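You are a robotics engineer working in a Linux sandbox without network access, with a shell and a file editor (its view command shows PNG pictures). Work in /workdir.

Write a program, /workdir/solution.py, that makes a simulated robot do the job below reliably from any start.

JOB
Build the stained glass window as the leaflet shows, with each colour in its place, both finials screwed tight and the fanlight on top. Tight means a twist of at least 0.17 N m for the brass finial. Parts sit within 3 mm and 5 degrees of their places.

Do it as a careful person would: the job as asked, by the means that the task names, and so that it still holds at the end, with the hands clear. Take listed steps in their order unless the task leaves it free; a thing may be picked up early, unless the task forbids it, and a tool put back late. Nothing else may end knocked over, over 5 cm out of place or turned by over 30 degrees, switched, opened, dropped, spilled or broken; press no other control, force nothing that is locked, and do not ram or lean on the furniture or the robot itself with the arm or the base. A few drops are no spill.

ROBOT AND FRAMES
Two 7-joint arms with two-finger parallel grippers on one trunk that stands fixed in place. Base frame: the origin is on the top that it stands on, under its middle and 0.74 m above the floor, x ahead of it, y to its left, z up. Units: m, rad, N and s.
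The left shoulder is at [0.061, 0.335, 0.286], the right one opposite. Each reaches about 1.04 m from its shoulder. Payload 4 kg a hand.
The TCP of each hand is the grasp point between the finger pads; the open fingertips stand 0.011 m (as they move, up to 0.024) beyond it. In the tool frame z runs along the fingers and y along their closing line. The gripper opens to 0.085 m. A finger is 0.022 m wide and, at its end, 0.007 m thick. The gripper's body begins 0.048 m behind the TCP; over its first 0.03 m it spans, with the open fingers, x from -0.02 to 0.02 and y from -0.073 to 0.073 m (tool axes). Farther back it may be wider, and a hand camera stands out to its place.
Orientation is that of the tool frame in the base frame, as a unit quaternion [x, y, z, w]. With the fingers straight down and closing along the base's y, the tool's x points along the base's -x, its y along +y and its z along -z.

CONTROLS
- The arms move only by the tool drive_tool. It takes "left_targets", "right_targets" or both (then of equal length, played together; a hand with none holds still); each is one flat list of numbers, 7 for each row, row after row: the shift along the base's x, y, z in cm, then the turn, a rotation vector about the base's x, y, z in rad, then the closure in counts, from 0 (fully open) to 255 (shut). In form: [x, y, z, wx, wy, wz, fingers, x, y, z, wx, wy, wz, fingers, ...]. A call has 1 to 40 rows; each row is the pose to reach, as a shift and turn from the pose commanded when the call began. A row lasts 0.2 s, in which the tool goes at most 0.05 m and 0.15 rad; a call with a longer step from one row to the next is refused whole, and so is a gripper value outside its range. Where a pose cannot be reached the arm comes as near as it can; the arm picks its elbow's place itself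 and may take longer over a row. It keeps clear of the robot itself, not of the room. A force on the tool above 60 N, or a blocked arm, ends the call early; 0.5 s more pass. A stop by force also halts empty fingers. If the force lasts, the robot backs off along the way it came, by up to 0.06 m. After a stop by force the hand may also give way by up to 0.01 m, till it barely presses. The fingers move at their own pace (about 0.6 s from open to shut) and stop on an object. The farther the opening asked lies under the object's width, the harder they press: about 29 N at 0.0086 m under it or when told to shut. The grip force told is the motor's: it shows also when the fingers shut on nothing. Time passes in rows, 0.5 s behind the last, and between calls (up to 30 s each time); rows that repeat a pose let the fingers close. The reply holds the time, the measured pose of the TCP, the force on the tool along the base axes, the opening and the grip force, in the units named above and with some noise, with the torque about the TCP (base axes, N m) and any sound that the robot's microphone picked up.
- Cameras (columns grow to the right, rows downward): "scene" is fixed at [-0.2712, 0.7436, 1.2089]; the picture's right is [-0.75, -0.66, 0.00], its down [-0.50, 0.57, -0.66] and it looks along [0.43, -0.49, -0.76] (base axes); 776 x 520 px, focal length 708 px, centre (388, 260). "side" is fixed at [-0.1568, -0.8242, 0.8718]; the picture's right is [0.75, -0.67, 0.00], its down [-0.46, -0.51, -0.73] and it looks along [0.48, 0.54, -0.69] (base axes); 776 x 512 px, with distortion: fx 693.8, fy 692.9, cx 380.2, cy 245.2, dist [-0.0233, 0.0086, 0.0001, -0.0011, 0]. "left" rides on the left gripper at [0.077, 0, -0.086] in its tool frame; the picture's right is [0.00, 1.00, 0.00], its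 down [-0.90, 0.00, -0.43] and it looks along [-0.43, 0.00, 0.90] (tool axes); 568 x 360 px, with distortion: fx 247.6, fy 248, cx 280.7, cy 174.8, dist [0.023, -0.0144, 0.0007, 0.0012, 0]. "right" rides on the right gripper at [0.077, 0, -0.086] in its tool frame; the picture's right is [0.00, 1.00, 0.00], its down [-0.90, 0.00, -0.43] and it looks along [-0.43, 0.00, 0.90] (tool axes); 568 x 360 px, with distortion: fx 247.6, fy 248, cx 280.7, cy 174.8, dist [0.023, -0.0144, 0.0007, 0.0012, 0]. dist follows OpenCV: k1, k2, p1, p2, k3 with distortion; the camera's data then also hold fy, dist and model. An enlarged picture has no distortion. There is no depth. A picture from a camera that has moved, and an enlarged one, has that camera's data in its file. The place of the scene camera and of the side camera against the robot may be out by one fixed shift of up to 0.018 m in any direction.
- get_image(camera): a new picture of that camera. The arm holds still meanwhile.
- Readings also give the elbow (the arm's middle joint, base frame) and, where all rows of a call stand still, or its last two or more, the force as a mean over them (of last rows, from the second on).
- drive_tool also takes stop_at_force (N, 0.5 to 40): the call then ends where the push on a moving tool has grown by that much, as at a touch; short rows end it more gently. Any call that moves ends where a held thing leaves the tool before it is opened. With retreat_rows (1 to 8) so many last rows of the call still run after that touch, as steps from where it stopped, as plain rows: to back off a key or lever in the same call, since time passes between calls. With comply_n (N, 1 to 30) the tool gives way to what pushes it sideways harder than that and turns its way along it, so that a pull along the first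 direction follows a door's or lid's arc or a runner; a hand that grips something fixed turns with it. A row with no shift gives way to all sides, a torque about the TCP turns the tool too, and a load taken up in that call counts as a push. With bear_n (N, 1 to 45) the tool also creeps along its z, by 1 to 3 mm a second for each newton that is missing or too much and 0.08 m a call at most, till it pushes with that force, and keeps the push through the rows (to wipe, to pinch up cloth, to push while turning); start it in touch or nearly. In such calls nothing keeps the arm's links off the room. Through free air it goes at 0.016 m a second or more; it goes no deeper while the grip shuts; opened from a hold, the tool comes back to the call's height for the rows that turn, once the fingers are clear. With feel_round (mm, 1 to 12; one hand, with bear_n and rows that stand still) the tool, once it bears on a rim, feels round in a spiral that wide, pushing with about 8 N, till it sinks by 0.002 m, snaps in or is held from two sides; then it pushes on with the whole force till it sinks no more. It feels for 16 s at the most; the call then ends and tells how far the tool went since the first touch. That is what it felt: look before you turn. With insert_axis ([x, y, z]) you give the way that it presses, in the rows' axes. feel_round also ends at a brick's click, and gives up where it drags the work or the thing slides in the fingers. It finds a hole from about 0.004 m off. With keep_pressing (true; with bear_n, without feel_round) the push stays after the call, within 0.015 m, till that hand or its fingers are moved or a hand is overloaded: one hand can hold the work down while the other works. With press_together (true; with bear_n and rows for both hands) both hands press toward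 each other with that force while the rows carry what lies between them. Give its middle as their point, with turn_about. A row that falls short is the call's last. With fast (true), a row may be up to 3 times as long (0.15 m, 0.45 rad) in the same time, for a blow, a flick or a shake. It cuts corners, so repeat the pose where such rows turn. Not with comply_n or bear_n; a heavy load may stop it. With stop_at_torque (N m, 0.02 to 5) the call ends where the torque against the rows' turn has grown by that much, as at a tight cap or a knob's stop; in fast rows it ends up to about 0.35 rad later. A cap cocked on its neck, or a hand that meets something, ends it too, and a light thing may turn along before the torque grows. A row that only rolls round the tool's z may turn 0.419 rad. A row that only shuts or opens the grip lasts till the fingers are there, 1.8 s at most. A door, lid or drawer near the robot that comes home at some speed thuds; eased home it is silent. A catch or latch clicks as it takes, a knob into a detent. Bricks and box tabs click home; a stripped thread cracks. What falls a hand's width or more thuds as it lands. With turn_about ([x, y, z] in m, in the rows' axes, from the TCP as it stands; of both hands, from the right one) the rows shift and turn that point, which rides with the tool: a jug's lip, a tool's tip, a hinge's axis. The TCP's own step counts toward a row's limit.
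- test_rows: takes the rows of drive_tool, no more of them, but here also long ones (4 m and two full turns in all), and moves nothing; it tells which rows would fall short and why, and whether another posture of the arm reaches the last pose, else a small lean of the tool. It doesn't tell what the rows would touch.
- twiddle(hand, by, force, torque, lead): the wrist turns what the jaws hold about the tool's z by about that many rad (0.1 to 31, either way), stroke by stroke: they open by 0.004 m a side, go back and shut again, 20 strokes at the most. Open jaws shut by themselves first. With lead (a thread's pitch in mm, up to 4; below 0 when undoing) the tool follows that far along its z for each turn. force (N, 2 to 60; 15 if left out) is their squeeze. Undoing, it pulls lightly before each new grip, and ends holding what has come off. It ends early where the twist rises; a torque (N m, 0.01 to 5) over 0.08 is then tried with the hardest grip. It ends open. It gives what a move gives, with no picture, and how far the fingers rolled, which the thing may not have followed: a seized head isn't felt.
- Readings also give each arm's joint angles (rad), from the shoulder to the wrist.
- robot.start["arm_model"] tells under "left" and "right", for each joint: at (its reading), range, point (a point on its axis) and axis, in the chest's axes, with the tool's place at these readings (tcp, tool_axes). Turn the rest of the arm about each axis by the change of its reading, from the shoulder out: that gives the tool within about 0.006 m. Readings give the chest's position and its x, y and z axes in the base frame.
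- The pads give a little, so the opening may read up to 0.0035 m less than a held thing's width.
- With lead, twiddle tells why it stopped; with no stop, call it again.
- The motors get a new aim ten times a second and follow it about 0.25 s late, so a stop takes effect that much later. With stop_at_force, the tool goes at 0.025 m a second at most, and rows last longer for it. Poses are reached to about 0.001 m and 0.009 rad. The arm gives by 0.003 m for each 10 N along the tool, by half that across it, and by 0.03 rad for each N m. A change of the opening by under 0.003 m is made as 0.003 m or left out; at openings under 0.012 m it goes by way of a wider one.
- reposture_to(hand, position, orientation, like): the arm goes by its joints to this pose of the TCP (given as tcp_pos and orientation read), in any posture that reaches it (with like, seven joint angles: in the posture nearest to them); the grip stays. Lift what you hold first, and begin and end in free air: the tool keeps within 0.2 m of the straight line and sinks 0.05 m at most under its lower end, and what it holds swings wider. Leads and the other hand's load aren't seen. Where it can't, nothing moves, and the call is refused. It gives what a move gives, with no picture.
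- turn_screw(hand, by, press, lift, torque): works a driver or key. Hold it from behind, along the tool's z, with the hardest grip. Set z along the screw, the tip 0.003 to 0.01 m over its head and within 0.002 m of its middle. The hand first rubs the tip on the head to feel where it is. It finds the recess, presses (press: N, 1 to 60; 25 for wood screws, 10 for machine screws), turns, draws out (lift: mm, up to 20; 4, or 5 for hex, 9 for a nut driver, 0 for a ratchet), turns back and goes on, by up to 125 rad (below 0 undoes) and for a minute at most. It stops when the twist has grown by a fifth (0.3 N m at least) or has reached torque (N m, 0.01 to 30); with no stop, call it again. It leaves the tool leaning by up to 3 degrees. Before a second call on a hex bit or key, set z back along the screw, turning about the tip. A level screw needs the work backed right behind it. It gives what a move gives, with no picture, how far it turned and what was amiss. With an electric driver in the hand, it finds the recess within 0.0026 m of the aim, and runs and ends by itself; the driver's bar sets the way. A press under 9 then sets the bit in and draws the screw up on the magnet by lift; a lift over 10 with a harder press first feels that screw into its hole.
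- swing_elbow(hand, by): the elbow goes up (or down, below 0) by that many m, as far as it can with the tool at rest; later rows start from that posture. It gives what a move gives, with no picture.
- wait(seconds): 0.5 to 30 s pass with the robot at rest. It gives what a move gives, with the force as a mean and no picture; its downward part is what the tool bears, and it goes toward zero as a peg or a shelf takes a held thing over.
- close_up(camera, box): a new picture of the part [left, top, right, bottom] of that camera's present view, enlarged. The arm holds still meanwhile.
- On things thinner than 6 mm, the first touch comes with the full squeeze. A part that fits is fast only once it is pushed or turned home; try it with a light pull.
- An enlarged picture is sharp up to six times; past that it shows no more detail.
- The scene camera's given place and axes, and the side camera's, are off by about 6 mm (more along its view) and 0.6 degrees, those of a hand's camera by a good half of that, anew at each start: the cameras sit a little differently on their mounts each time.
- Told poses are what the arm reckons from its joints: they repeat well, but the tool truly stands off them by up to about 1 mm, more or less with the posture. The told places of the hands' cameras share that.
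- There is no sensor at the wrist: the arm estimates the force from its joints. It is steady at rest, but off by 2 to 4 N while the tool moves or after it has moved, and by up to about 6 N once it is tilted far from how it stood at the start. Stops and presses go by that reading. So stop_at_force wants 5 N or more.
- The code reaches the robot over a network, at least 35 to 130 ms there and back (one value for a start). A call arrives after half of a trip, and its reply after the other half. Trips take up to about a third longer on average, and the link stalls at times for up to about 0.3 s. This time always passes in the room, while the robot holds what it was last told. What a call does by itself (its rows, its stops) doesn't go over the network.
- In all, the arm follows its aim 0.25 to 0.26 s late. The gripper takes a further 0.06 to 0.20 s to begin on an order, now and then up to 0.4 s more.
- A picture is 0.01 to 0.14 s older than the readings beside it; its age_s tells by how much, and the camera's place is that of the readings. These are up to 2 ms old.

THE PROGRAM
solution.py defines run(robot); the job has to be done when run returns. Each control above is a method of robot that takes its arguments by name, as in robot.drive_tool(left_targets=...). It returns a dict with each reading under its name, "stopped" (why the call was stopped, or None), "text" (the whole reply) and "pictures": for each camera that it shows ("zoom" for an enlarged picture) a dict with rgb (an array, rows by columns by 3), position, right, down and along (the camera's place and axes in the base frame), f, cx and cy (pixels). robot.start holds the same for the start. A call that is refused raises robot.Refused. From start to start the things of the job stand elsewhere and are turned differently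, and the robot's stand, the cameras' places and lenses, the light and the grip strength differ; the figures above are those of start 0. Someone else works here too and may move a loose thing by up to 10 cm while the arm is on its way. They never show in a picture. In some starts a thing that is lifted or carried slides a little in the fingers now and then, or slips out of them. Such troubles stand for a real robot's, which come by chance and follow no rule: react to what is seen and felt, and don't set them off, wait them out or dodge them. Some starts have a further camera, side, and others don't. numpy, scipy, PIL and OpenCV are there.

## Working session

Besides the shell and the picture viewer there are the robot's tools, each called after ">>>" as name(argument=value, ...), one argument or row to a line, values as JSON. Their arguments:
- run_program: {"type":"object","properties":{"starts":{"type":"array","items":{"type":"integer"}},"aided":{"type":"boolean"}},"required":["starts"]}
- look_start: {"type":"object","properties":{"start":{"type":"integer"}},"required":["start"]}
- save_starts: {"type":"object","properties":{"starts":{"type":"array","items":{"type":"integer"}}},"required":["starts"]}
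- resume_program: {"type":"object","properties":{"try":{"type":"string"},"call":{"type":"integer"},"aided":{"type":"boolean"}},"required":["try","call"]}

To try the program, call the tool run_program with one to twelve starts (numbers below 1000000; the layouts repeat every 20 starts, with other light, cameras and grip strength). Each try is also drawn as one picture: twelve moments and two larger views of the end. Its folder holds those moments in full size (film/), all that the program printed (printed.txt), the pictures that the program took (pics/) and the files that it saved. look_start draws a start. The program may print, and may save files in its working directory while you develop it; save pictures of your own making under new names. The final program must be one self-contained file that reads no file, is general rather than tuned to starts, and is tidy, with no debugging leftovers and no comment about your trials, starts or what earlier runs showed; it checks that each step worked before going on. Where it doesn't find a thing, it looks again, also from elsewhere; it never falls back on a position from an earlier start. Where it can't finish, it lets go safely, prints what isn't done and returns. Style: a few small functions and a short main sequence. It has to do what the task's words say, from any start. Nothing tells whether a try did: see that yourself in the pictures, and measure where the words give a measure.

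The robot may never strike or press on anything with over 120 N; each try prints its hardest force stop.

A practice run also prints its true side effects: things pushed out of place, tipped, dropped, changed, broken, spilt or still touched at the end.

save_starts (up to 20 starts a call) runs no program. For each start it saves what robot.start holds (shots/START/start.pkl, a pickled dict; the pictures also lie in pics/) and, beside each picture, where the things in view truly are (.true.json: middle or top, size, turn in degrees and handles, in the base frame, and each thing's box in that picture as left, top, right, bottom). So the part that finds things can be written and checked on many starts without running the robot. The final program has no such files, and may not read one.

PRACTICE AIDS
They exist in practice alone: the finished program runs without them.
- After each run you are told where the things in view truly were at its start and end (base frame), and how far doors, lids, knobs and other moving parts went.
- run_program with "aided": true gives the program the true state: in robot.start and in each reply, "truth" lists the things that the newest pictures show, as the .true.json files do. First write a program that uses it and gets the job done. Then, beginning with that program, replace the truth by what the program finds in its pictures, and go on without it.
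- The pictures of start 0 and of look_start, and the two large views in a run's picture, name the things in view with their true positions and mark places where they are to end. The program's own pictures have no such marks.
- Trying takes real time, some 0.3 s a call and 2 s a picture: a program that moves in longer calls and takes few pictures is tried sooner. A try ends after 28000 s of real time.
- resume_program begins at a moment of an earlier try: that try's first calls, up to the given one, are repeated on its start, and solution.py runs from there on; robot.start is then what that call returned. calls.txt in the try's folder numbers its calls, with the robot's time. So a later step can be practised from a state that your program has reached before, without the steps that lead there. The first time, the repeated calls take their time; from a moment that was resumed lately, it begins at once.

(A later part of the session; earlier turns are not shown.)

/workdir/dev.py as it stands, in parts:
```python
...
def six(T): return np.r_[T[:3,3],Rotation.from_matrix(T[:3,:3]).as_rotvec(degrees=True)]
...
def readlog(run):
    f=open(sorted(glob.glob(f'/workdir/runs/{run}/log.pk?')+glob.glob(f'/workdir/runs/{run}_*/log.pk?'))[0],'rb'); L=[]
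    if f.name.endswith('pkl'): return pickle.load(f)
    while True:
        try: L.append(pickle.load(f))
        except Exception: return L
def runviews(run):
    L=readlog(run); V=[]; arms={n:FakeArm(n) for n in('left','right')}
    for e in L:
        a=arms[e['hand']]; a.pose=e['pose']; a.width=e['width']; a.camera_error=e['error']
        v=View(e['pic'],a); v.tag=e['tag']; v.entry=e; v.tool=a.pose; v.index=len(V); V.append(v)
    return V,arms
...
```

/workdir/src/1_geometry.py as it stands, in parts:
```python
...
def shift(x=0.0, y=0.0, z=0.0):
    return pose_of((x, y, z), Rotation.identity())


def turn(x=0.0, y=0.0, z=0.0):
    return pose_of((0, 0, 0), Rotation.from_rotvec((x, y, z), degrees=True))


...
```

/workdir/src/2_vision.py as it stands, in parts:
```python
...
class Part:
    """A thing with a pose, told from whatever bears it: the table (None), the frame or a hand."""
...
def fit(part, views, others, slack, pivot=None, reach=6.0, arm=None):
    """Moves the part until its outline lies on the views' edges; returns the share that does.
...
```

```bash
cd /workdir && ./sm 027 3
```

```text
027_start41 t=2699 snd-1.73 ba snd-0.24 ba snd0.29 ba pa ! ! pa pa s14 pa ! ! pa pa pa s6 pa pa pa pa s21 pa ! ! ! ! ra:hand over s6 ra2 fi:set down ! fi:set down snd-12.17 fi fi:set down ! fi:set down ! fi:set down snd-1.09 fi snd-0.78 fa BUILT real 3391 MB 277 cpu 357
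      #231 t=330 in [-0.05 0.68 49.97]
      #237 t=335 filled q 0.72
      #237 t=335 FOOLING ('frame', 30, 40, 5)
   !! fooled on purpose
      #260 t=350 inspected blue pane q 0.9 moved [0.2 1.2 1.5] turned 0 1 up [0.01 0. 1. ] pics 48 50
      #263 t=350 pick right blue pane [ 254. -550. 33.] build approach [ 0. -0. -1.] cam [ 0.01 -1. 0. ] goal [413. -20. 85.]
      #269 t=360 picked w=5.9 off plan [-0. -0.47 0.75]
   !! the frame is not where it was
      #453 t=597 in [-0.26 -0.18 50.81]
      #459 t=603 filled q 0.71
      #459 t=603 FOOLING ('pane', 40, 30, 0)
   !! fooled on purpose
      #459 t=603 ==== place yellow pane [-90.75 80. ]
      #472 t=613 inspected yellow pane q 0.03 moved [-1.8 -0. 1.1] turned 3 3 up [-0.06 -0.02 1. ] pics 85 87
   !! the yellow pane is not where it was
      #830 t=1033 filled q 0.76
      #830 t=1033 ==== place rail [ 0. 180.]
      #847 t=1062 inspected rail q 0.94 moved [ 0.5 -0.7 0.2] turned 3 3 up [ 0.07 1. -0.03] pics 146 148
   !! no rail is found within reach
      #1021 t=1165 ==== place rail [ 0. 180.]
      #1036 t=1188 inspected rail q 0.97 moved [ 0.2 -0.8 -0.7] turned 4 4 up [ 0.07 1. -0.04] pics 167 169
      #1135 t=1213 drive_tool ['left hand out of reach, approached as far as the arm can: row 7 (row 7: joint 6 at its end (1 is at the shoulder); short by 0.013 m and 0.0 rad)']
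   !! no rail is found within reach
      #1654 t=1676 picked w=24.8 off plan [ 0. 2.02 -0.28]
      #1654 t=1676 set down finial [509.91 30.12 0.64 0. 0. 180. ]
      #1656 t=1678 drive_tool stopped in row 4 (left hand): the held thing left the tool; the comman []
   !! the finial slipped out of the fingers
      #1846 t=2089 inspected finial q 0.46 moved [1. 1.4 2.7] turned 96 85 up [0.97 0.09 0.22] pics 270 272
      #1859 t=2101 inspected finial q 0.46 moved [ 0.5 4.8 -3.2] turned 23 19 up [ 0.97 -0.23 0.01] pics 270 275
      #1996 t=2161 inspected finial q 0.45 moved [ 0.1 -0.1 0.5] turned 5 180 up [ 0.97 -0.23 0.09] pics 270 278
   !! the finial is not where it was
      #2097 t=2280 picked w=24.8 off plan [0. 1.66 0.06]
      #2097 t=2280 set down finial [510.41 -0.5 0.73 0. 0. 0. ]
      #2099 t=2282 drive_tool stopped in row 3 (right hand): the held thing left the tool; the comma []
   !! the finial slipped out of the fingers
027_start47 t=2498 snd0.27 ba s9 snd7.71 ba s8 snd6.26 ba pa ! ! pa pa pa ! ! ! pa pa pa pa pa pa pa:hand over pa pa s6 ra ! fi:set down snd-23.89 fi ! ! fi:set down fi:set down snd-0.74 fi ! ! ! ! ! ! ! real 3182 MB 350 cpu 582
      #231 t=321 in [ 0.33 0.08 49.6 ]
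      #237 t=326 filled q 0.72
      #237 t=326 FOOLING ('frame', 30, 40, 5)
   !! fooled on purpose
      #256 t=338 inspected blue pane q 0.91 moved [0.2 1.2 1.2] turned 1 2 up [0. 0. 1.] pics 48 50
      #259 t=338 pick right blue pane [ 392. -502. 32.] build approach [-0. -0. -1.] cam [-0. -1. 0.] goal [313. 30. 85.]
      #265 t=346 picked w=6.1 off plan [-0. -0.57 0.13]
   !! the frame is not where it was
      #441 t=562 lean [-0.24 0.64]
      #445 t=570 in [ 0.04 0.53 50.13]
      #451 t=575 NOT FILLED q 0.72
   !! the red pane does not sit in its place
      #515 t=651 finial [224. 261. 18.] up [-0.99 0.12 -0.08] 0.84
      #515 t=651 finial [221. 370. 18.] up [ 0.8 -0.6 -0. ] 0.73
      #515 t=651 FOOLING ('pane', 40, 30, 0)
   !! fooled on purpose
      #515 t=651 ==== place yellow pane [-90.75 80. ]
      #527 t=674 inspected yellow pane q 0.0 moved [0. 0. 0.] turned 0 0 up [ 0. -0.02 1. ] pics 103 105
   !! the yellow pane is not where it was
      #991 t=1194 held q 0.38 moved [-0.73 0.61 -5.9 0. -0. 0. ]
      #994 t=1198 in [0.94 0.09 1.37]
      #1000 t=1203 NOT FILLED q 0.24
   !! the rail does not sit in its place
      #1128 t=1338 in [-0.07 0.43 1.3 ]
      #1129 t=1373 twiddle the grip shut on nothing ['heard: thud', 'fingers rolled: 6.283', '[0.2815, -0.1055, 0.2464]']
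      #1129 t=1373 screwed False
   !! the finial does not sit in its place
      #1196 t=1441 finial [ 421. -293. 16.] up [-0.48 0.32 -0.82] 0.65
      #1196 t=1441 ==== place finial [-125. 194.]
      #1447 t=1588 inspected finial q 0.95 moved [-0.4 4.7 -3.1] turned 31 144 up [-0.32 0.76 -0.56] pics 220 222
   !! no finial is found within reach
      #1862 t=2098 screwed True
      #1868 t=2103 filled q 0.83
      #1868 t=2103 ==== place finial [125. 194.]
   !! no finial is found within reach
   !! ENOUGH
027_start51 t=2003 ! snd0.24 ba s7 snd5.25 ba snd-0.81 ba1 ! ! pa pa pa ! ! pa pa s7 pa pa pa pa pa pa s4 pa ra3 fi:set down fi:set down snd-0.53 fiX snd-0.26 fi fi:set down snd-1.27 fi ! snd-2.02 fa1 BUILT real 2554 MB 255 cpu 273
      #105 t=182 inspected bar q 0.92 moved [-0.5 -0.5 -0.7] turned 0 6 up [-0. -0. 1.] pics 28 30
      #106 t=182 pick left bar [390. 250. 102.] build approach [-0. 0. -1.] cam [ 0.07 -1. -0. ] goal [387. -41. 6.]
      #112 t=191 drive_tool stopped in row 2 (left hand): the held thing left the tool; the comman []
   !! the bar slipped out of the fingers
      #281 t=391 in [-1.22 1.03 -0.79]
      #287 t=396 filled q 0.89
      #287 t=396 FOOLING ('frame', 30, 40, 5)
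   !! fooled on purpose
      #301 t=411 inspected red pane q 0.87 moved [0.3 1.3 1.4] turned 2 1 up [-0. 0. 1.] pics 64 66
      #302 t=411 pick right red pane [ 329. -500. 33.] build approach [-0. -0. -1.] cam [-0. -1. 0.] goal [426. -30. 80.]
      #308 t=420 picked w=6.0 off plan [0. 0.33 0.24]
   !! the frame is not where it was
      #500 t=651 in [ 0.47 -0.1 39.28]
      #506 t=656 filled q 0.72
      #506 t=656 FOOLING ('pane', 40, 30, 0)
   !! fooled on purpose
      #506 t=656 ==== place red pane [90.75 30. ]
      #518 t=664 inspected red pane q 0.0 moved [0. 0. 0.] turned 0 0 up [0.04 0.02 1. ] pics 101 103
   !! the red pane is not where it was
      #1272 t=1873 ==== place fanlight [ 0. 194.]
      #1284 t=1880 inspected fanlight q 0.87 moved [ 0.2 -0.6 1.1] turned 0 0 up [-0. -0. 1.] pics 201 203
      #1285 t=1880 pick left fanlight [493. 314. 53.] build approach [-0. 0. -1.] cam [ 0.04 -1. -0. ] goal [388. 20. 194.]
   !! the fanlight slipped out of the fingers
027_start53 t=1734 snd-0.76 ba snd1.07 ba snd0.01 ba pa ! ! pa pa pa ! ! pa pa pa pa pa pa pa pa ra fi:set down snd0.57 fi fi:set down snd-0.21 fi1 snd-1.52 fa ! snd-0.75 fa BUILT real 2246 MB 352 cpu 191
      #230 t=308 in [ 0.51 -0.09 50.22]
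      #236 t=312 filled q 0.72
      #236 t=312 FOOLING ('frame', 30, 40, 5)
   !! fooled on purpose
      #255 t=324 inspected blue pane q 0.85 moved [0.6 0.5 2.3] turned 1 1 up [-0.01 0. 1. ] pics 48 50
      #258 t=324 pick right blue pane [ 431. -500. 32.] build approach [-0. -0. -1.] cam [-0.01 -1. 0. ] goal [363. 30. 85.]
      #264 t=332 picked w=6.0 off plan [-0. -0.09 -0.24]
   !! the frame is not where it was
      #461 t=573 in [-0.06 -0.02 49.51]
      #467 t=578 filled q 0.72
      #467 t=578 FOOLING ('pane', 40, 30, 0)
   !! fooled on purpose
      #467 t=578 ==== place yellow pane [-90.75 80. ]
      #480 t=587 inspected yellow pane q 0.02 moved [-1.3 -0. 0.7] turned 2 2 up [-0.03 0.01 1. ] pics 88 90
   !! the yellow pane is not where it was
      #1113 t=1623 sounded [-0.01 0.01 -1.52]
      #1115 t=1626 in [-0.09 1.64 -0.3 ]
      #1121 t=1631 NOT FILLED q 0.21
   !! the fanlight does not sit in its place
027_start56 t=2038 s7 snd6.57 ba snd0.6 ba ! ba:hand over ! ! snd1.58 ba pa pa ! ! pa pa ! ! s4 pa pa ! pa pa pa pa ! ! ! s15 ! ! ! ! real 2381 MB 264 cpu 331
      #179 t=248 pick left bar [389. 311. 102.] build approach [-0. 0. -1.] cam [ 0.02 -1. -0. ] goal [380. 81. 6.]
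      #185 t=255 picked w=18.0 off plan [-0. -0.62 -0.29]
      #188 t=258 drive_tool stopped in row 4 (left hand): the held thing left the tool; the comman []
   !! the bar slipped out of the fingers
      #275 t=377 pick left bar [273. 12. 9.] hand over approach [-0. -0. -1.] cam [ 0.45 0.89 -0. ] goal [530. 128. 93.]
      #283 t=387 picked w=18.0 off plan [0. 0.3 1.23]
      #288 t=395 FOOLING ('frame', 30, 40, 5)
   !! fooled on purpose
      #302 t=406 inspected bar q 0.84 moved [-1.6 3.9 -2.8] turned 1 177 up [ 0.01 -0.71 0.7 ] pics 62 64
      #303 t=406 pick right bar [528. 64. 157.] build approach [-0.01 0.71 -0.7 ] cam [ 0.04 -0.7 -0.71] goal [404. 121. 6.]
      #313 t=425 picked w=18.4 off plan [-0. -0.01 -0.68]
   !! the frame is not where it was
      #510 t=671 in [-0.7 0.23 39.67]
      #516 t=676 filled q 0.71
      #516 t=676 FOOLING ('pane', 40, 30, 0)
   !! fooled on purpose
      #516 t=676 ==== place blue pane [30.25 30. ]
      #524 t=688 swing_elbow ['right hand out of reach, approached as far as the arm can: row 1']
      #531 t=690 inspected blue pane q 0.0 moved [0. 0. 0.] turned 0 0 up [ 0.01 -0.04 1. ] pics 99 101
   !! the blue pane is not where it was
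      #657 t=845 lean [0.34 0.09]
      #661 t=853 in [-0.16 0.27 49.6 ]
      #667 t=858 NOT FILLED q 0.71
   !! the red pane does not sit in its place
      #744 t=951 pick right yellow pane [ 481. -415. 32.] build approach [-0. 0.01 -1. ] cam [ 0.05 -1. -0.01] goal [378. -70. 80.]
      #750 t=960 picked w=6.0 off plan [0. 0.19 0.57]
      #755 t=964 held q 0.3 moved [ 1.16 -0.3 0.79 -0.09 -0.32 0.41]
   !! the yellow pane sits askew in the fingers
      #929 t=1148 pick right green pane [ 257. -420. 33.] build approach [-0.01 0.27 -0.96] cam [ 0.05 -0.96 -0.27] goal [380. 49. 115.]
      #935 t=1155 picked w=6.0 off plan [-0. -0.3 0.14]
      #941 t=1162 held q 0.15 moved [ 0.99 -0.13 0.47 -0.04 -0.34 0.33]
   !! the green pane sits askew in the fingers
      #1173 t=1406 pick right red pane [ 257. -340. 33.] build approach [-0.01 0.5 -0.87] cam [ 0.02 -0.86 -0.5 ] goal [380. 49. 130.]
      #1179 t=1414 picked w=6.0 off plan [0. 0.19 0.74]
      #1184 t=1418 held q 0.11 moved [ 0.01 -0.04 -2.35 -0.01 -0. 0. ]
   !! the red pane sits askew in the fingers
      #1269 t=1507 pick right red pane [ 258. -340. 34.] build approach [-0.02 0.49 -0.87] cam [ 0.04 -0.87 -0.49] goal [380. 51. 130.]
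      #1275 t=1516 picked w=6.0 off plan [-0. -0.3 0.17]
      #1280 t=1520 held q 0.13 moved [ 0.13 -0.03 -0.64 -0.01 -0.04 0.05]
   !! the red pane sits askew in the fingers
      #1611 t=1902 swing_elbow ['right hand out of reach, approached as far as the arm can: row 1']
      #1618 t=1905 inspected red pane q 0.68 moved [-0.1 -0.2 0.2] turned 1 1 up [-0.03 -0.01 1. ] pics 316 324
      #1621 t=1905 pick right red pane [ 254. -343. 33.] build approach [-0.01 0.71 -0.7 ] cam [ 0.01 -0.7 -0.71] goal [379. 51. 130.]
   !! the fingers missed the red pane
      #1742 t=2038 swing_elbow ['right hand out of reach, approached as far as the arm can: row 1']
      #1743 t=2038 inspected red pane q 0.73 moved [-0.1 0.1 -0.1] turned 1 0 up [-0.02 -0.01 1. ] pics 343 351
      #1746 t=2038 pick right red pane [ 253. -343. 33.] build approach [ 0. -0.7 -0.71] cam [-0. 0.71 -0.7 ] goal [380. 51. 130.]
   !! the fingers missed the red pane
   !! ENOUGH
027_start59 t=1780 snd-0.51 ba snd-0.09 ba s10 snd8.39 ba1 pa ! ! pa pa pa ! ! pa pa pa pa pa pa pa pa ra fi:set down snd0.75 fi fi:set down fi:set down snd0.84 fi snd-1.21 fa5 BUILT real 2381 MB 265 cpu 262
      #233 t=321 in [-0.2 -0.3 50.6]
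      #239 t=326 filled q 0.72
      #239 t=326 FOOLING ('frame', 30, 40, 5)
   !! fooled on purpose
      #262 t=342 inspected blue pane q 0.94 moved [-0.3 1.3 -0.2] turned 2 0 up [ 0.02 -0. 1. ] pics 48 50
      #265 t=342 pick right blue pane [ 267. -502. 32.] build approach [-0. 0. -1.] cam [ 0.01 -1. -0. ] goal [413. 30. 85.]
      #271 t=350 picked w=6.0 off plan [-0. -0.22 -0.11]
   !! the frame is not where it was
      #469 t=594 in [-1.37 0.21 49.97]
      #475 t=600 filled q 0.72
      #475 t=600 FOOLING ('pane', 40, 30, 0)
   !! fooled on purpose
      #475 t=600 ==== place yellow pane [-90.75 80. ]
      #489 t=610 inspected yellow pane q 0.0 moved [0. 0. 0.] turned 0 0 up [-0. -0.01 1. ] pics 88 90
   !! the yellow pane is not where it was
```

```bash
cd /workdir && cat see.py | head -50; grep -n "held q\|frame q\|calibrated\|survey:" runs/027_start56/printed.txt | cut -c1-190
```

```text
# see.py RUN idx... [k=2] [cols=2] [kind=rail]
import sys
from dev import *
opt=dict(a.split('=') for a in sys.argv[2:] if '=' in a)
V,A=runviews(sys.argv[1]); ims=[]
for a in sys.argv[2:]:
    if '=' in a: continue
    v=V[int(a)]; w=next((u for u in V[int(a):] if 'after' in u.entry),v)
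    P=scene_of(w if opt.get('when','after')=='after' else v,opt.get('when','after'))
    P=[p for p in P if p.kind!='leaflet']
    crop=None
    if 'kind' in opt:
        c=[p for p in P if p.kind==opt['kind']]; crop=min(c,key=lambda p:norm(p.middle-v.tool[:3,3]))
    ims.append(overlay(v,P if opt.get('draw','1')=='1' else [],k=float(opt.get('k',1.5)),crop=crop,text=f'{a} {v.tag} {v.arm.name}'))
sheet(ims,int(opt.get('cols',2)))
2:#79 t=104 calibrated left 0.86 [-0.91  3.06  2.23 -0.03  0.02 -0.5 ] [379.89  20.62   0.08   0.03  -0.05   0.09]
3:#92 t=133 calibrated right 0.8 [-1.46 -1.38 -6.16 -0.1   0.7   0.52] [378.59  19.02   0.1    0.01  -0.02  -0.1 ]
4:#92 t=133 survey: frame [378.59  19.02  -0.1 ] leaflet [ 519.39 -407.57    1.41] 19 loose of 19 pic 27
13:#118 t=189    frame q 0.66 moved [1.47 1.29 0.06 0.1 ] pic 31
14:#118 t=189    held q 0.84 moved [-0.94  0.35 -7.24  0.06  0.13 -0.07] 
19:#129 t=201    frame q 0.8 moved [ 0.24  0.14 -0.    0.06] pic 32
25:#155 t=227    frame q 0.79 moved [ 0.14  0.08  0.02 -0.04] pic 36
26:#155 t=227    held q 0.91 moved [ 0.18 -0.14 -2.33 -0.06 -0.07 -0.  ] 
31:#166 t=239    frame q 0.83 moved [-0.36  0.13  0.02  0.05] pic 37
40:#254 t=327 survey: frame [379.78  20.32   0.1 ] leaflet [ 519.39 -407.57    1.41] 17 loose of 17 pic 58
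65:#392 t=518 survey: frame [379.46  19.92  -0.03] leaflet [ 526.03 -407.21    2.32] 17 loose of 17 pic 83
77:#420 t=576    frame q 0.77 moved [0.66 0.43 0.1  0.14] pic 87
78:#420 t=576    held q 0.87 moved [-0.26 -0.21 -3.39 -0.07  0.02 -0.04] 
83:#431 t=589    frame q 0.89 moved [0.09 0.38 0.04 0.02] pic 88
89:#458 t=619    frame q 0.74 moved [-0.34 -1.16 -0.04 -0.05] pic 92
90:#458 t=619    held q 0.81 moved [ 1.14 -0.08  0.3   0.   -0.26  0.41] 
93:#468 t=632    frame q 0.78 moved [-0.33 -0.5  -0.03  0.05] pic 93
108:#506 t=662    frame q 0.85 moved [-0.58 -0.32  0.05 -0.12] pic 97
109:#506 t=662    held q 0.85 moved [-0.93 -0.18  0.34 -0.1   0.2   0.34] 
112:#516 t=676    frame q 0.86 moved [-0.   -0.34  0.04  0.03] pic 98
122:#595 t=758 survey: frame [379.51  20.23  -0.02] leaflet [ 526.03 -407.21    2.32] 14 loose of 14 pic 119
131:#620 t=804    frame q 0.87 moved [ 0.83 -0.38 -0.08 -0.19] pic 123
132:#620 t=804    held q 0.64 moved [ 1.31  0.19 -2.31  0.1  -0.32  0.46] 
135:#630 t=818    frame q 0.88 moved [-0.14 -0.27 -0.06 -0.05] pic 124
141:#657 t=845    frame q 0.88 moved [ 0.1  -0.38 -0.06 -0.05] pic 128
142:#657 t=845    held q 0.66 moved [ 1.32 -0.01 -0.72  0.03 -0.32  0.47] 
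145:#667 t=858    frame q 0.83 moved [-0.26 -0.3  -0.06 -0.07] pic 129
149:#731 t=930 survey: frame [378.83  20.63  -0.43] leaflet [ 526.03 -407.21    2.32] 12 loose of 12 pic 147
158:#755 t=964    frame q 0.69 moved [ 0.94 -1.03 -0.04  0.33] pic 151
159:#755 t=964    held q 0.3 moved [ 1.16 -0.3   0.79 -0.09 -0.32  0.41] 
164:#827 t=1041 survey: frame [379.37  20.1   -0.24] leaflet [ 526.03 -407.21    2.32] 12 loose of 12 pic 169
173:#851 t=1073    frame q 0.77 moved [ 0.35 -0.84 -0.04  0.21] pic 173
174:#851 t=1073    held q 0.78 moved [ 1.34  0.12 -4.45  0.08 -0.29  0.49] 
177:#861 t=1086    frame q 0.74 moved [ 0.01 -0.26 -0.02  0.07] pic 174
186:#902 t=1120    frame q 0.78 moved [ 0.1  -0.24  0.06 -0.13] pic 181
187:#902 t=1120    held q 0.87 moved [-0.75  0.05 -0.1   0.01  0.15  0.28] 
190:#912 t=1133    frame q 0.8 moved [ 0.   -0.21  0.04 -0.02] pic 182
196:#941 t=1162    frame q 0.8 moved [-0.01  0.01 -0.01  0.03] pic 186
197:#941 t=1162    held q 0.15 moved [ 0.99 -0.13  0.47 -0.04 -0.34  0.33] 
203:#1014 t=1246 survey: frame [379.59  20.45  -0.02] leaflet [ 526.03 -407.21    2.32] 10 loose of 10 pic 204
212:#1039 t=1278    frame q 0.79 moved [ 0.43 -0.27 -0.07 -0.23] pic 208
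213:#1039 t=1278    held q 0.51 moved [ 1.08 -0.12  0.68 -0.03 -0.34  0.36] 
216:#1049 t=1288    frame q 0.88 moved [ 0.37 -0.28 -0.06 -0.08] pic 209
222:#1074 t=1311    frame q 0.82 moved [ 0.02 -0.38 -0.06 -0.22] pic 213
223:#1074 t=1311    held q 0.78 moved [ 1.19  0.17 -3.83  0.1  -0.24  0.46] 
226:#1084 t=1324    frame q 0.83 moved [ 0.15 -0.26 -0.05 -0.03] pic 214
232:#1110 t=1348    frame q 0.76 moved [ 0.33 -0.81 -0.03  0.22] pic 218
233:#1110 t=1348    held q 0.51 moved [ 1.22 -0.19 -0.14 -0.05 -0.32  0.42] 
236:#1120 t=1358    frame q 0.77 moved [-0.87  0.23  0.    0.13] pic 219
242:#1145 t=1379    frame q 0.75 moved [ 0.42  0.34 -0.01  0.08] pic 223
243:#1145 t=1379    held q 0.47 moved [ 1.16  0.04  1.35  0.04 -0.33  0.4 ] 
246:#1155 t=1390    frame q 0.68 moved [-0.47  0.04 -0.01  0.03] pic 224
254:#1184 t=1418    frame q 0.67 moved [-1.42 -0.05 -0.03  0.04] pic 228
255:#1184 t=1418    held q 0.11 moved [ 0.01 -0.04 -2.35 -0.01 -0.    0.  ] 
260:#1256 t=1491 survey: frame [379.62  20.37  -0.36] leaflet [ 526.03 -407.21    2.32] 6 loose of 6 pic 246
269:#1280 t=1520    frame q 0.68 moved [-1.42 -0.05 -0.03  0.01] pic 250
270:#1280 t=1520    held q 0.13 moved [ 0.13 -0.03 -0.64 -0.01 -0.04  0.05] 
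275:#1352 t=1599 survey: frame [379.31  20.48  -0.48] leaflet [ 526.03 -407.21    2.32] 6 loose of 6 pic 268
289:#1397 t=1652    frame q 0.74 moved [-1.37  0.12 -0.01  0.23] pic 275
290:#1397 t=1652    held q 0.29 moved [-0.   -0.39 -4.    0.09 -0.    0.  ] 
296:#1470 t=1740 survey: frame [379.61  20.71  -0.25] leaflet [ 526.03 -407.21    2.32] 6 loose of 6 pic 293
305:#1497 t=1776    frame q 0.7 moved [-1.15 -0.08 -0.03 -0.04] pic 297
306:#1497 t=1776    held q 0.1 moved [  0.17  -0.02 -14.75  -0.    -0.03   0.05] 
312:#1573 t=1861 survey: frame [379.08  20.78  -0.53] leaflet [ 526.03 -407.21    2.32] 6 loose of 6 pic 315
333:#1694 t=1987 survey: frame [379.74  20.72  -0.42] leaflet [ 526.03 -407.21    2.32] 6 loose of 6 pic 342
```

```bash
cd /workdir && ./py see.py 027_start56 151 186 228 250 cols=2 k=1.5 >/dev/null; cat dev.py | head -80
```

```text
# offline helpers
import pickle,glob,numpy as np,cv2,types
np.set_printoptions(precision=2,suppress=True,linewidth=200)
src=''.join(open(f).read() for f in sorted(glob.glob('/workdir/src/*.py')))
exec(compile(src,'sol','exec'))
class FakeArm:
    def __init__(s,name): s.name=name; s.camera_error=np.eye(4)
def oldviews(run,arms=None):
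    arms=arms or {n:FakeArm(n) for n in('left','right')}; V=[]
    for e in pickle.load(open(f'/workdir/runs/{run}/log.pkl','rb')):
        if e.get('hand') not in arms or 'pic' not in e: V.append(None); continue
        a=arms[e['hand']]
        if 'pose' in e: a.pose=e['pose']; a.width=e['width']
        else: a.pose=pose_of(e['p']*1000,Rotation.from_matrix(e['R'])); a.width=e['w']*1000
        v=View(e['pic'],a); v.tag=e['tag']; v.entry=e; v.tool=a.pose; V.append(v)
    return V,arms
def overlay(v,parts,others=None,k=2,crop=None,mask=True,text=''):
    im=(255*(np.clip(v.rgb[:,:,::-1],0,255)/255.)**0.7).astype(np.uint8)
    im=cv2.resize(im,None,fx=k,fy=k,interpolation=cv2.INTER_CUBIC)
    if mask:
        cs,_=cv2.findContours(cv2.resize(v.masked,None,fx=k,fy=k,interpolation=cv2.INTER_NEAREST),cv2.RETR_LIST,cv2.CHAIN_APPROX_SIMPLE); cv2.drawContours(im,cs,-1,(255,128,0),1)
    for p in parts:
        off,pts,_,sc=misfits(v,p,v.hidden(p,parts if others is None else others),1.5)
        if not len(pts): continue
        for (x,y),o,s in zip(v.project(pts)[0],off,sc):
            cv2.circle(im,(int(((x+.5)*k-.5)*8),int(((y+.5)*k-.5)*8)),8,(0,255,0) if abs(o)<.5+.7/s else (255,0,255),-1,cv2.LINE_AA,3)
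    if crop is not None:
        c=(v.project(carry(crop.pose,crop.shape.corners))[0]+.5)*k; lo=np.maximum(c.min(0)-20,0).astype(int); hi=np.maximum(c.max(0)+20,lo+5).astype(int)
        im=im[lo[1]:hi[1],lo[0]:hi[0]].copy()
    if text and im.size: cv2.putText(im,text,(4,14),0,.5,(0,255,255),1)
    return im
def sheet(ims,cols,out='/workdir/tmp/a.png',size=None):
    ims=[i for i in ims if i.size]
    if size: ims=[cv2.resize(i,None,fx=min(size[0]/i.shape[1],size[1]/i.shape[0]),fy=min(size[0]/i.shape[1],size[1]/i.shape[0]),interpolation=cv2.INTER_AREA) for i in ims]
    H=max(i.shape[0] for i in ims);W=max(i.shape[1] for i in ims)
    M=np.zeros(((len(ims)+cols-1)//cols*H,cols*W,3),np.uint8)
    for n,i in enumerate(ims): M[n//cols*H:n//cols*H+i.shape[0],n%cols*W:n%cols*W+i.shape[1]]=i
    cv2.imwrite(out,M)
def six(T): return np.r_[T[:3,3],Rotation.from_matrix(T[:3,:3]).as_rotvec(degrees=True)]
def load(run):
    V,A=oldviews(run); P,E=pickle.load(open(f'/workdir/runs/{run}/found.pkl','rb'))
    for n in A: A[n].camera_error=E[n]
    return [v for v in V if v],A,[Part(k,p) for k,p in P]
def readlog(run):
    f=open(sorted(glob.glob(f'/workdir/runs/{run}/log.pk?')+glob.glob(f'/workdir/runs/{run}_*/log.pk?'))[0],'rb'); L=[]
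    if f.name.endswith('pkl'): return pickle.load(f)
    while True:
        try: L.append(pickle.load(f))
        except Exception: return L
def runviews(run):
    L=readlog(run); V=[]; arms={n:FakeArm(n) for n in('left','right')}
    for e in L:
        a=arms[e['hand']]; a.pose=e['pose']; a.width=e['width']; a.camera_error=e['error']
        v=View(e['pic'],a); v.tag=e['tag']; v.entry=e; v.tool=a.pose; v.index=len(V); V.append(v)
    return V,arms
def scene_of(v,key='after'):
    s=v.entry.get(key) or v.entry['before']
    return [Part(k,p,None,c) for k,p,c,b,l in s]
def load2(run):
    V,A=runviews(run); P,E=pickle.load(open(glob.glob(f'/workdir/runs/{run}*')[0]+'/found.pkl','rb'))
    for n in A: A[n].camera_error=E[n]
    return V,A,[Part(k,p) for k,p in P]
class FakeRobot:
    class Refused(Exception): pass
    start={f'{n}_{k}':v for n in('left','right') for k,v in dict(tcp_pos=[.3,.62*(1 if n=='left' else -1),.43],orientation=[1,0,0,0],grip_width=.085,elbow=[0,0,.7],**{'joint angles':[0]*7}).items()}
    def test_rows(s,**k): return dict(text='every row is in reach')
def bench_of(entry,key='before',filled=None):
    b=Bench(FakeRobot()); S=entry[key]
    b.frame.local=S[0][1]; b.leaflet=Part('leaflet',S[1][1])
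    for k,p,c,bearer,l in S[2:]:
        if bearer=='frame': b.built.append(Part(k,l,b.frame,c))
        else: b.loose.append(Part(k,p,None,c))
    for a in b.arms:
        a.rest=hand_pose((300,620*a.side,430),180); a.pose=a.aim=a.rest; a.park=lambda:True
        if a.name==entry['hand']: a.pose=a.aim=entry['pose']; a.width=entry['width']
    return b
```

View /workdir/tmp/a.png

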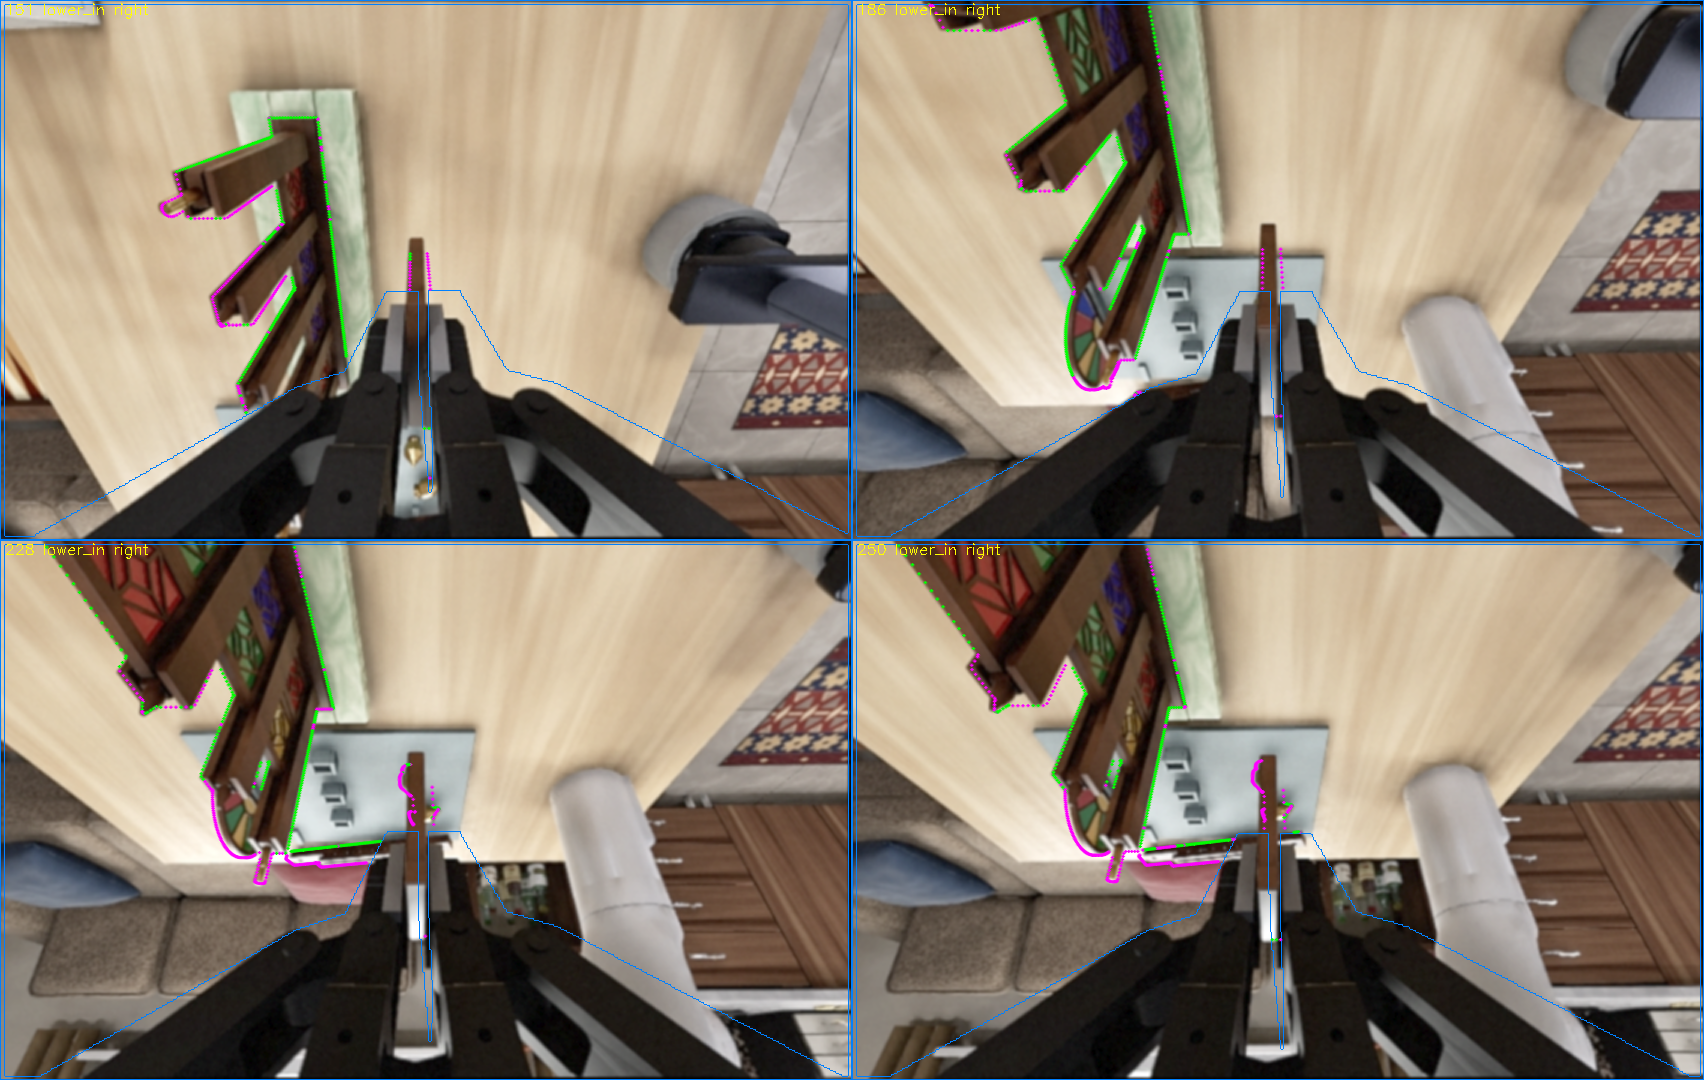

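```bash
cd /workdir && cat > tmp/t40.py <<'E'
import sys
from dev import *
run=sys.argv[1]; true=[float(x) for x in sys.argv[2:5]]
L=readlog(run)
V,A=runviews(run)
cal=[v for v in V[:30] if v.tag in('sweep','calibrate')]
for n,a in A.items():
    own=[v for v in cal if v.arm is a]
    print(n,[v.index for v in own])
    a.camera_error=np.eye(4)
    fr=Part('frame',shift(true[0],true[1],0)@turn(z=true[2]))
    for it in range(5):
        q=fit(fr,own,[],(5,5,.1,.02,.02,2),reach=9 if it==0 else 4,arm=a)
        print(round(q,2),six(a.camera_error),six(fr.pose))
    print('used',six([e for e in L if e['hand']==n][-1]['error']))
E
./py tmp/t40.py 027_start56 380 20 0; ./py see.py 027_start56 23 24 25 26 27 17 cols=2 k=1.5 >/dev/null
```

```text
left [0, 1, 2, 3, 4, 5, 6, 7, 8, 18, 19, 20, 21, 22]
0.86 [-0.94  2.95  2.31 -0.04  0.02 -0.48] [379.84  20.6   -0.02   0.02  -0.03   0.07]
0.86 [-0.93  3.    2.33 -0.03  0.03 -0.5 ] [379.88  20.6   -0.03   0.02  -0.04   0.1 ]
0.86 [-0.9   2.99  2.33 -0.03  0.02 -0.5 ] [379.89  20.61  -0.04   0.03  -0.05   0.09]
0.86 [-0.87  2.98  2.34 -0.03  0.02 -0.49] [379.9   20.63  -0.05   0.03  -0.07   0.09]
0.86 [-0.86  2.98  2.34 -0.03  0.02 -0.49] [379.91  20.64  -0.05   0.04  -0.08   0.09]
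used [-0.91  3.06  2.23 -0.03  0.02 -0.5 ]
right [9, 10, 11, 12, 13, 14, 15, 16, 17, 23, 24, 25, 26, 27]
0.81 [-1.17 -1.2  -6.   -0.05  0.66  0.52] [378.63  18.95   0.01  -0.01   0.02  -0.11]
0.8 [-1.35 -1.37 -6.15 -0.1   0.69  0.52] [378.54  18.94   0.02  -0.02   0.03  -0.09]
0.8 [-1.33 -1.36 -6.19 -0.1   0.69  0.52] [378.53  18.93   0.03  -0.02   0.04  -0.09]
0.8 [-1.3  -1.34 -6.2  -0.09  0.69  0.52] [378.52  18.91   0.04  -0.03   0.05  -0.09]
0.8 [-1.27 -1.32 -6.23 -0.09  0.68  0.52] [378.51  18.9    0.05  -0.03   0.06  -0.09]
used [-1.46 -1.38 -6.16 -0.1   0.7   0.52]
```

View /workdir/tmp/a.png

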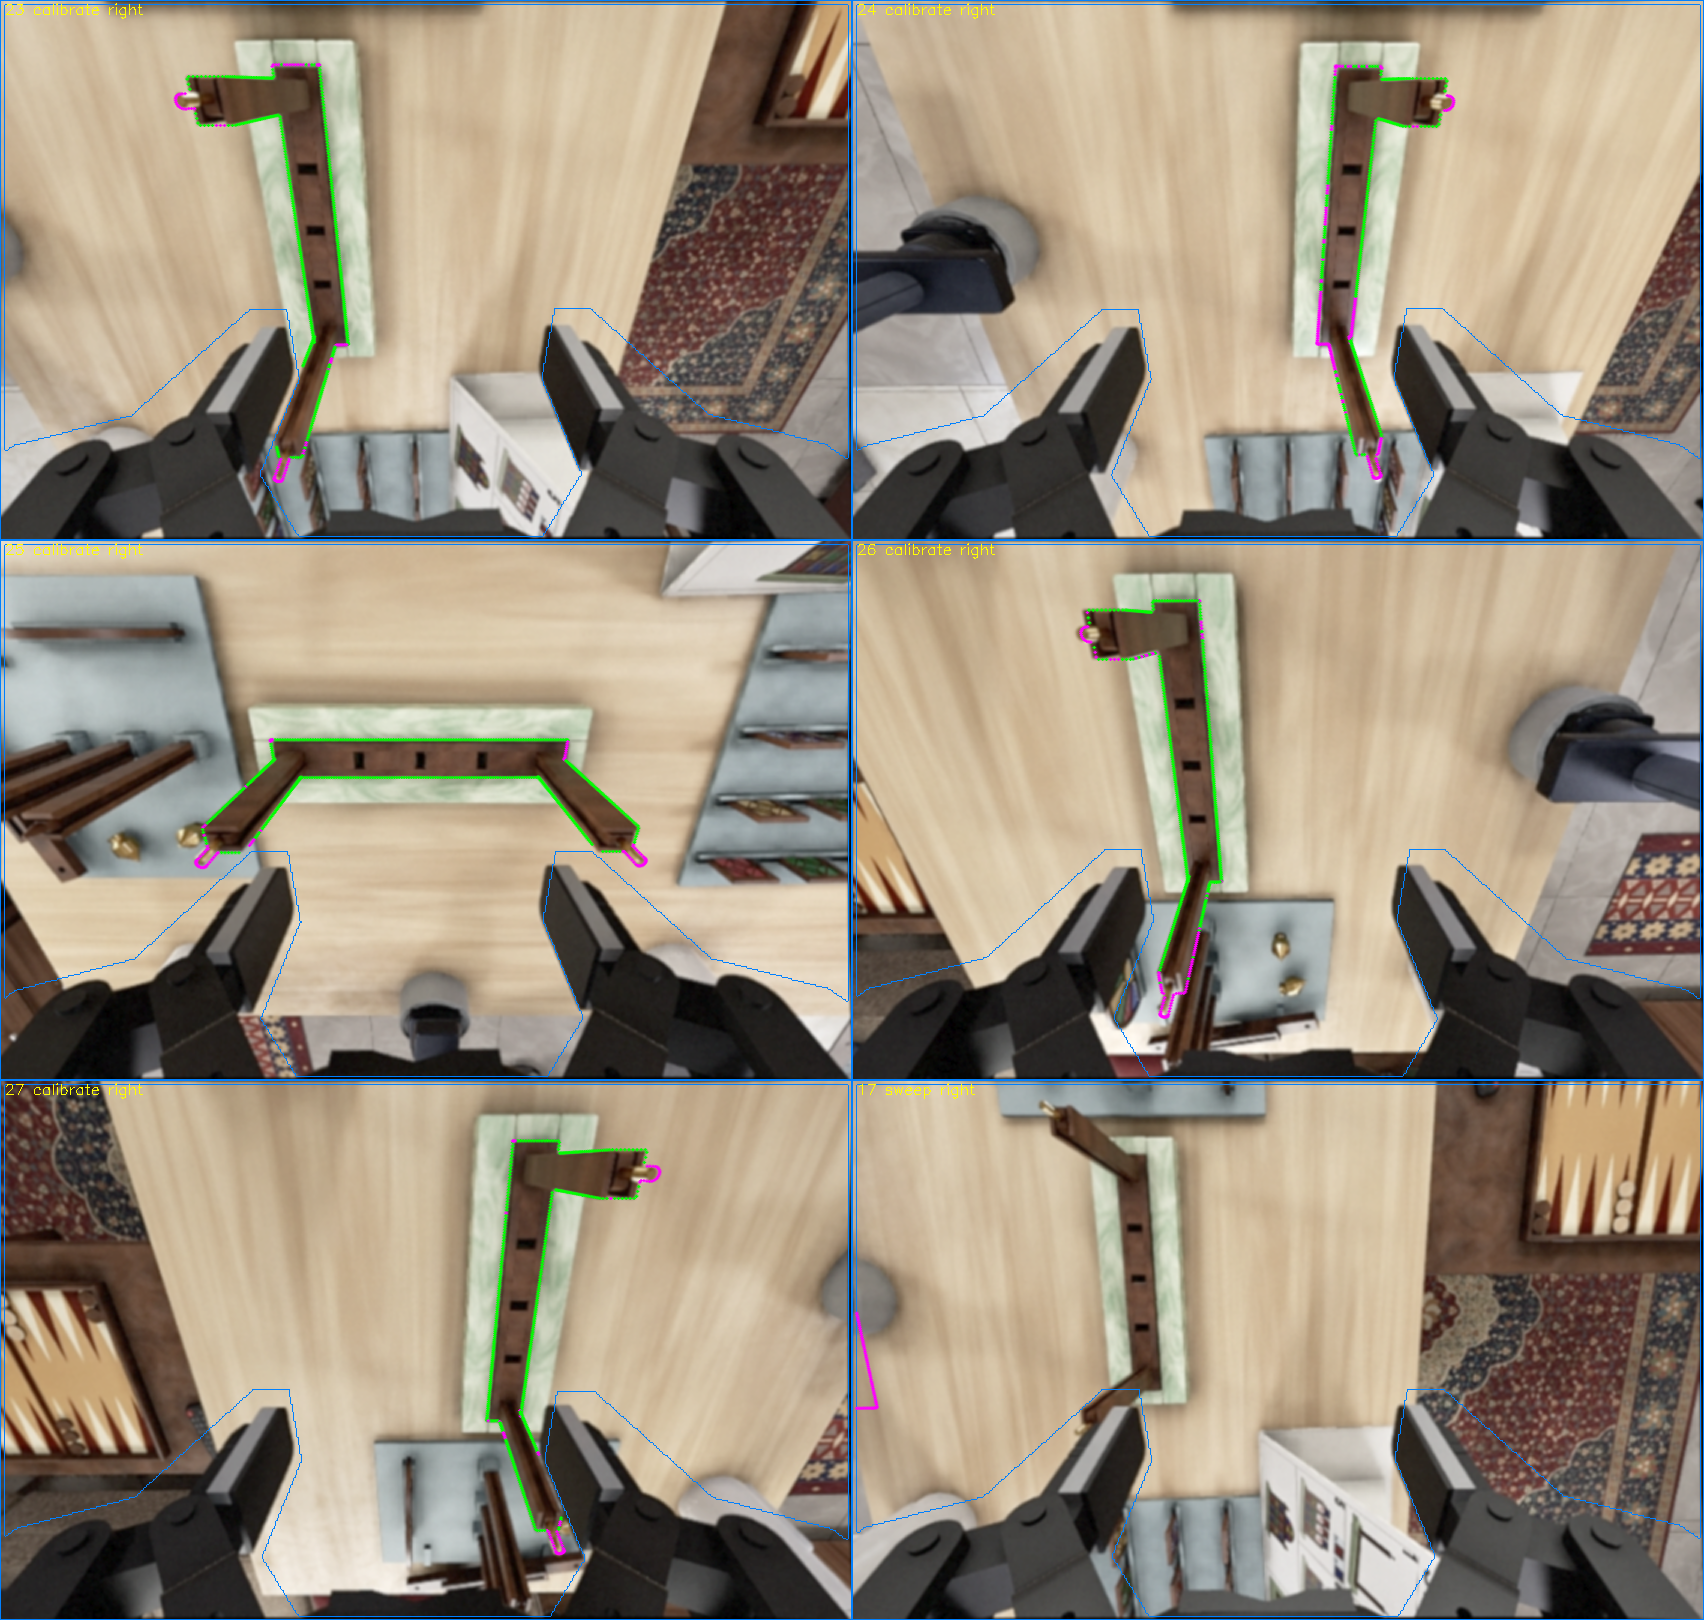

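```bash
cd /workdir && sed -n '313,350p' runs/027_start56/printed.txt | cut -c1-220; grep -n "^#\?16[12][0-9]\|^174[0-9]" runs/027_start56/calls.txt | head -30 | cut -c1-220; ./py see.py 027_start56 322 323 324 351 cols=2 k=1.5 >/dev/null
```

```text
#1573 t=1861      fanlight [494. 311.  52.] up [ 0.01 -0.    1.  ] 0.89 
#1573 t=1861      finial [289. 276.  27.] up [0.03 0.   1.  ] 0.95 
#1573 t=1861      finial [270. 355.  20.] up [-0.91 -0.4  -0.1 ] 0.93 
#1573 t=1861      rail [368. 466.  24.] up [ 0.13 -0.15  0.98] 0.83 
#1573 t=1861 ==== place red pane [ 30.25 130.  ]
#1586 t=1880     posture swing_elbow right [-1.35  0.98 -0.49  1.95 -0.12  1.14  2.62] [ 129.1 -669.9  523.8] -> [-1.2   0.92 -0.26  1.96 -0.27  1.18  2.81] [ 174.9 -643.1  542.1] tcp moved [0.2 0.2 0.2]
#1586 t=1880     swing_elbow  ['right hand out of reach, approached as far as the arm can: row 1']
#1587 t=1880 inspected red pane q 0.95 moved [-0.1  1.   1.1] turned 3 2 up [-0.01 -0.    1.  ]  pics 316 318
#1588 t=1880     unreachable: right hand would fall short: row 6, 7, 8, 9, 10, 11, 12, 13, 14, 15 (row 6: joint 4 at its end (1 is at the sh
#1589 t=1880     unreachable: right hand would fall short: row 6, 7, 8, 9, 10, 11, 12, 13, 14, 15, 22, 23, 24, 25, 26, 27, 28, 29, 30, 31, 3
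#1603 t=1893 inspected red pane q 0.59 moved [ 0.6  0.1 -0. ] turned 0 2 up [-0.02 -0.    1.  ]  pics 316 321
#1604 t=1893     unreachable: right hand would fall short: row 13, 14, 15, 16, 17, 18, 19 (row 13: joint 4 at its end (1 is at the shoulder)
#1611 t=1902     posture swing_elbow right [-1.36  0.88 -0.83  1.92 -0.03  1.04  2.19] [ 120.1 -646.1  557. ] -> [-1.06  0.72 -0.35  1.94 -0.37  1.11  2.58] [ 189.2 -572.9  604.1] tcp moved [-0.1  0.8  0.2]
#1611 t=1902     swing_elbow  ['right hand out of reach, approached as far as the arm can: row 1']
#1618 t=1905 inspected red pane q 0.68 moved [-0.1 -0.2  0.2] turned 1 1 up [-0.03 -0.01  1.  ]  pics 316 324
#1619 t=1905     unreachable: right hand would fall short: row 8, 12, 13, 14, 15, 30 (row 8: joint 4 at its end (1 is at the shoulder); shor
#1620 t=1905     unreachable: right hand would fall short: row 6, 8, 9, 10, 11 (row 6: joint 4 at its end (1 is at the shoulder); short by 0
#1621 t=1905 pick right red pane [ 254. -343.   33.] build approach [-0.01  0.71 -0.7 ] cam [ 0.01 -0.7  -0.71] goal [379.  51. 130.]
the fingers missed the red pane
#1694 t=1987 sits in survey red pane False 0.02
#1694 t=1987 survey: frame [379.74  20.72  -0.42] leaflet [ 526.03 -407.21    2.32] 6 loose of 6 pic 342
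#1694 t=1987      fanlight [495. 311.  51.] up [ 0.01 -0.    1.  ] 0.94 
#1694 t=1987      finial [289. 275.  24.] up [ 0.   -0.09  1.  ] 0.94 
#1694 t=1987      finial [270. 355.  19.] up [-0.91 -0.41 -0.12] 0.86 
#1694 t=1987      rail [368. 468.  23.] up [0.07 0.03 1.  ] 0.84 
#1694 t=1987 ==== place red pane [ 30.25 130.  ]
#1707 t=2008     posture swing_elbow right [-1.38  1.01 -0.47  1.94 -0.13  1.16  2.64] [ 122.  -680.1  510.9] -> [-1.23  0.96 -0.25  1.95 -0.28  1.2   2.83] [ 169.9 -655.2  530.2] tcp moved [0.3 0.1 0.4]
#1707 t=2008     swing_elbow  ['right hand out of reach, approached as far as the arm can: row 1']
#1708 t=2008 inspected red pane q 0.95 moved [ 0.3 -0.   0.7] turned 2 2 up [-0.01 -0.    1.  ]  pics 343 345
#1709 t=2008     unreachable: right hand would fall short: row 9, 10, 11, 12, 13, 15 (row 9: joint 4 at its end (1 is at the shoulder); shor
#1710 t=2008     unreachable: right hand would fall short: row 9, 10, 11, 12, 13, 15, 22, 23, 24, 25, 26, 27, 28, 29, 30, 31, 32, 33, 34, 35
#1725 t=2021 inspected red pane q 0.61 moved [0.7 0.  0.1] turned 1 2 up [-0.02  0.01  1.  ]  pics 343 348
#1726 t=2021     unreachable: right hand would fall short: row 36, 37, 38, 39, 40 (row 36: joint 3, 6 at its end (1 is at the shoulder); sho
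#1734 t=2032     posture swing_elbow right [-1.39  1.06 -0.75  1.74 -0.1   1.28  2.33] [ 117.8 -690.   497. ] -> [-0.93  0.88  0.02  1.76 -0.55  1.47  2.86] [ 250.  -594.1  552.9] tcp moved [0.2 0.3 0.4]
#1734 t=2032     swing_elbow  ['right hand out of reach, approached as far as the arm can: row 1']
#1742 t=2038     posture swing_elbow right [-1.42  1.02 -0.48  1.96 -0.14  1.14  2.64] [ 107.9 -683.   509.9] -> [-1.11  0.94 -0.03  1.97 -0.42  1.24  3.01] [ 206.  -635.9  536. ] tcp moved [ 0.3 -0.1 -0.2]
#1742 t=2038     swing_elbow  ['right hand out of reach, approached as far as the arm can: row 1']
#1743 t=2038 inspected red pane q 0.73 moved [-0.1  0.1 -0.1] turned 1 0 up [-0.02 -0.01  1.  ]  pics 343 351
1610:1610 1899.8 s drive_tool
1611:1611 1901.5 s swing_elbow
1612:1612 1901.5 s get_image
1613:1613 1901.6 s test_rows
1614:1614 1903.3 s drive_tool
1615:1615 1903.3 s get_image
1616:1616 1903.4 s test_rows
1617:1617 1904.7 s drive_tool
1618:1618 1904.7 s get_image
1619:1619 1906.1 s test_rows
1620:1620 1906.5 s test_rows
1621:1621 1906.7 s test_rows
1622:1622 1907.4 s drive_tool
1623:1623 1907.5 s test_rows
1624:1624 1909.5 s drive_tool
1625:1625 1912.2 s drive_tool
1626:1626 1914.2 s drive_tool
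1627:1627 1916.1 s drive_tool
1628:1628 1916.9 s drive_tool
1629:1629 1920.2 s drive_tool
1740:1740 2034.6 s test_rows
1741:1741 2036.5 s drive_tool
1742:1742 2038.2 s swing_elbow
1743:1743 2038.2 s get_image
1744:1744 2039.5 s test_rows
1745:1745 2040.0 s test_rows
1746:1746 2040.2 s test_rows
1747:1747 2041.7 s drive_tool
1748:1748 2041.8 s test_rows
1749:1749 2042.7 s drive_tool
```

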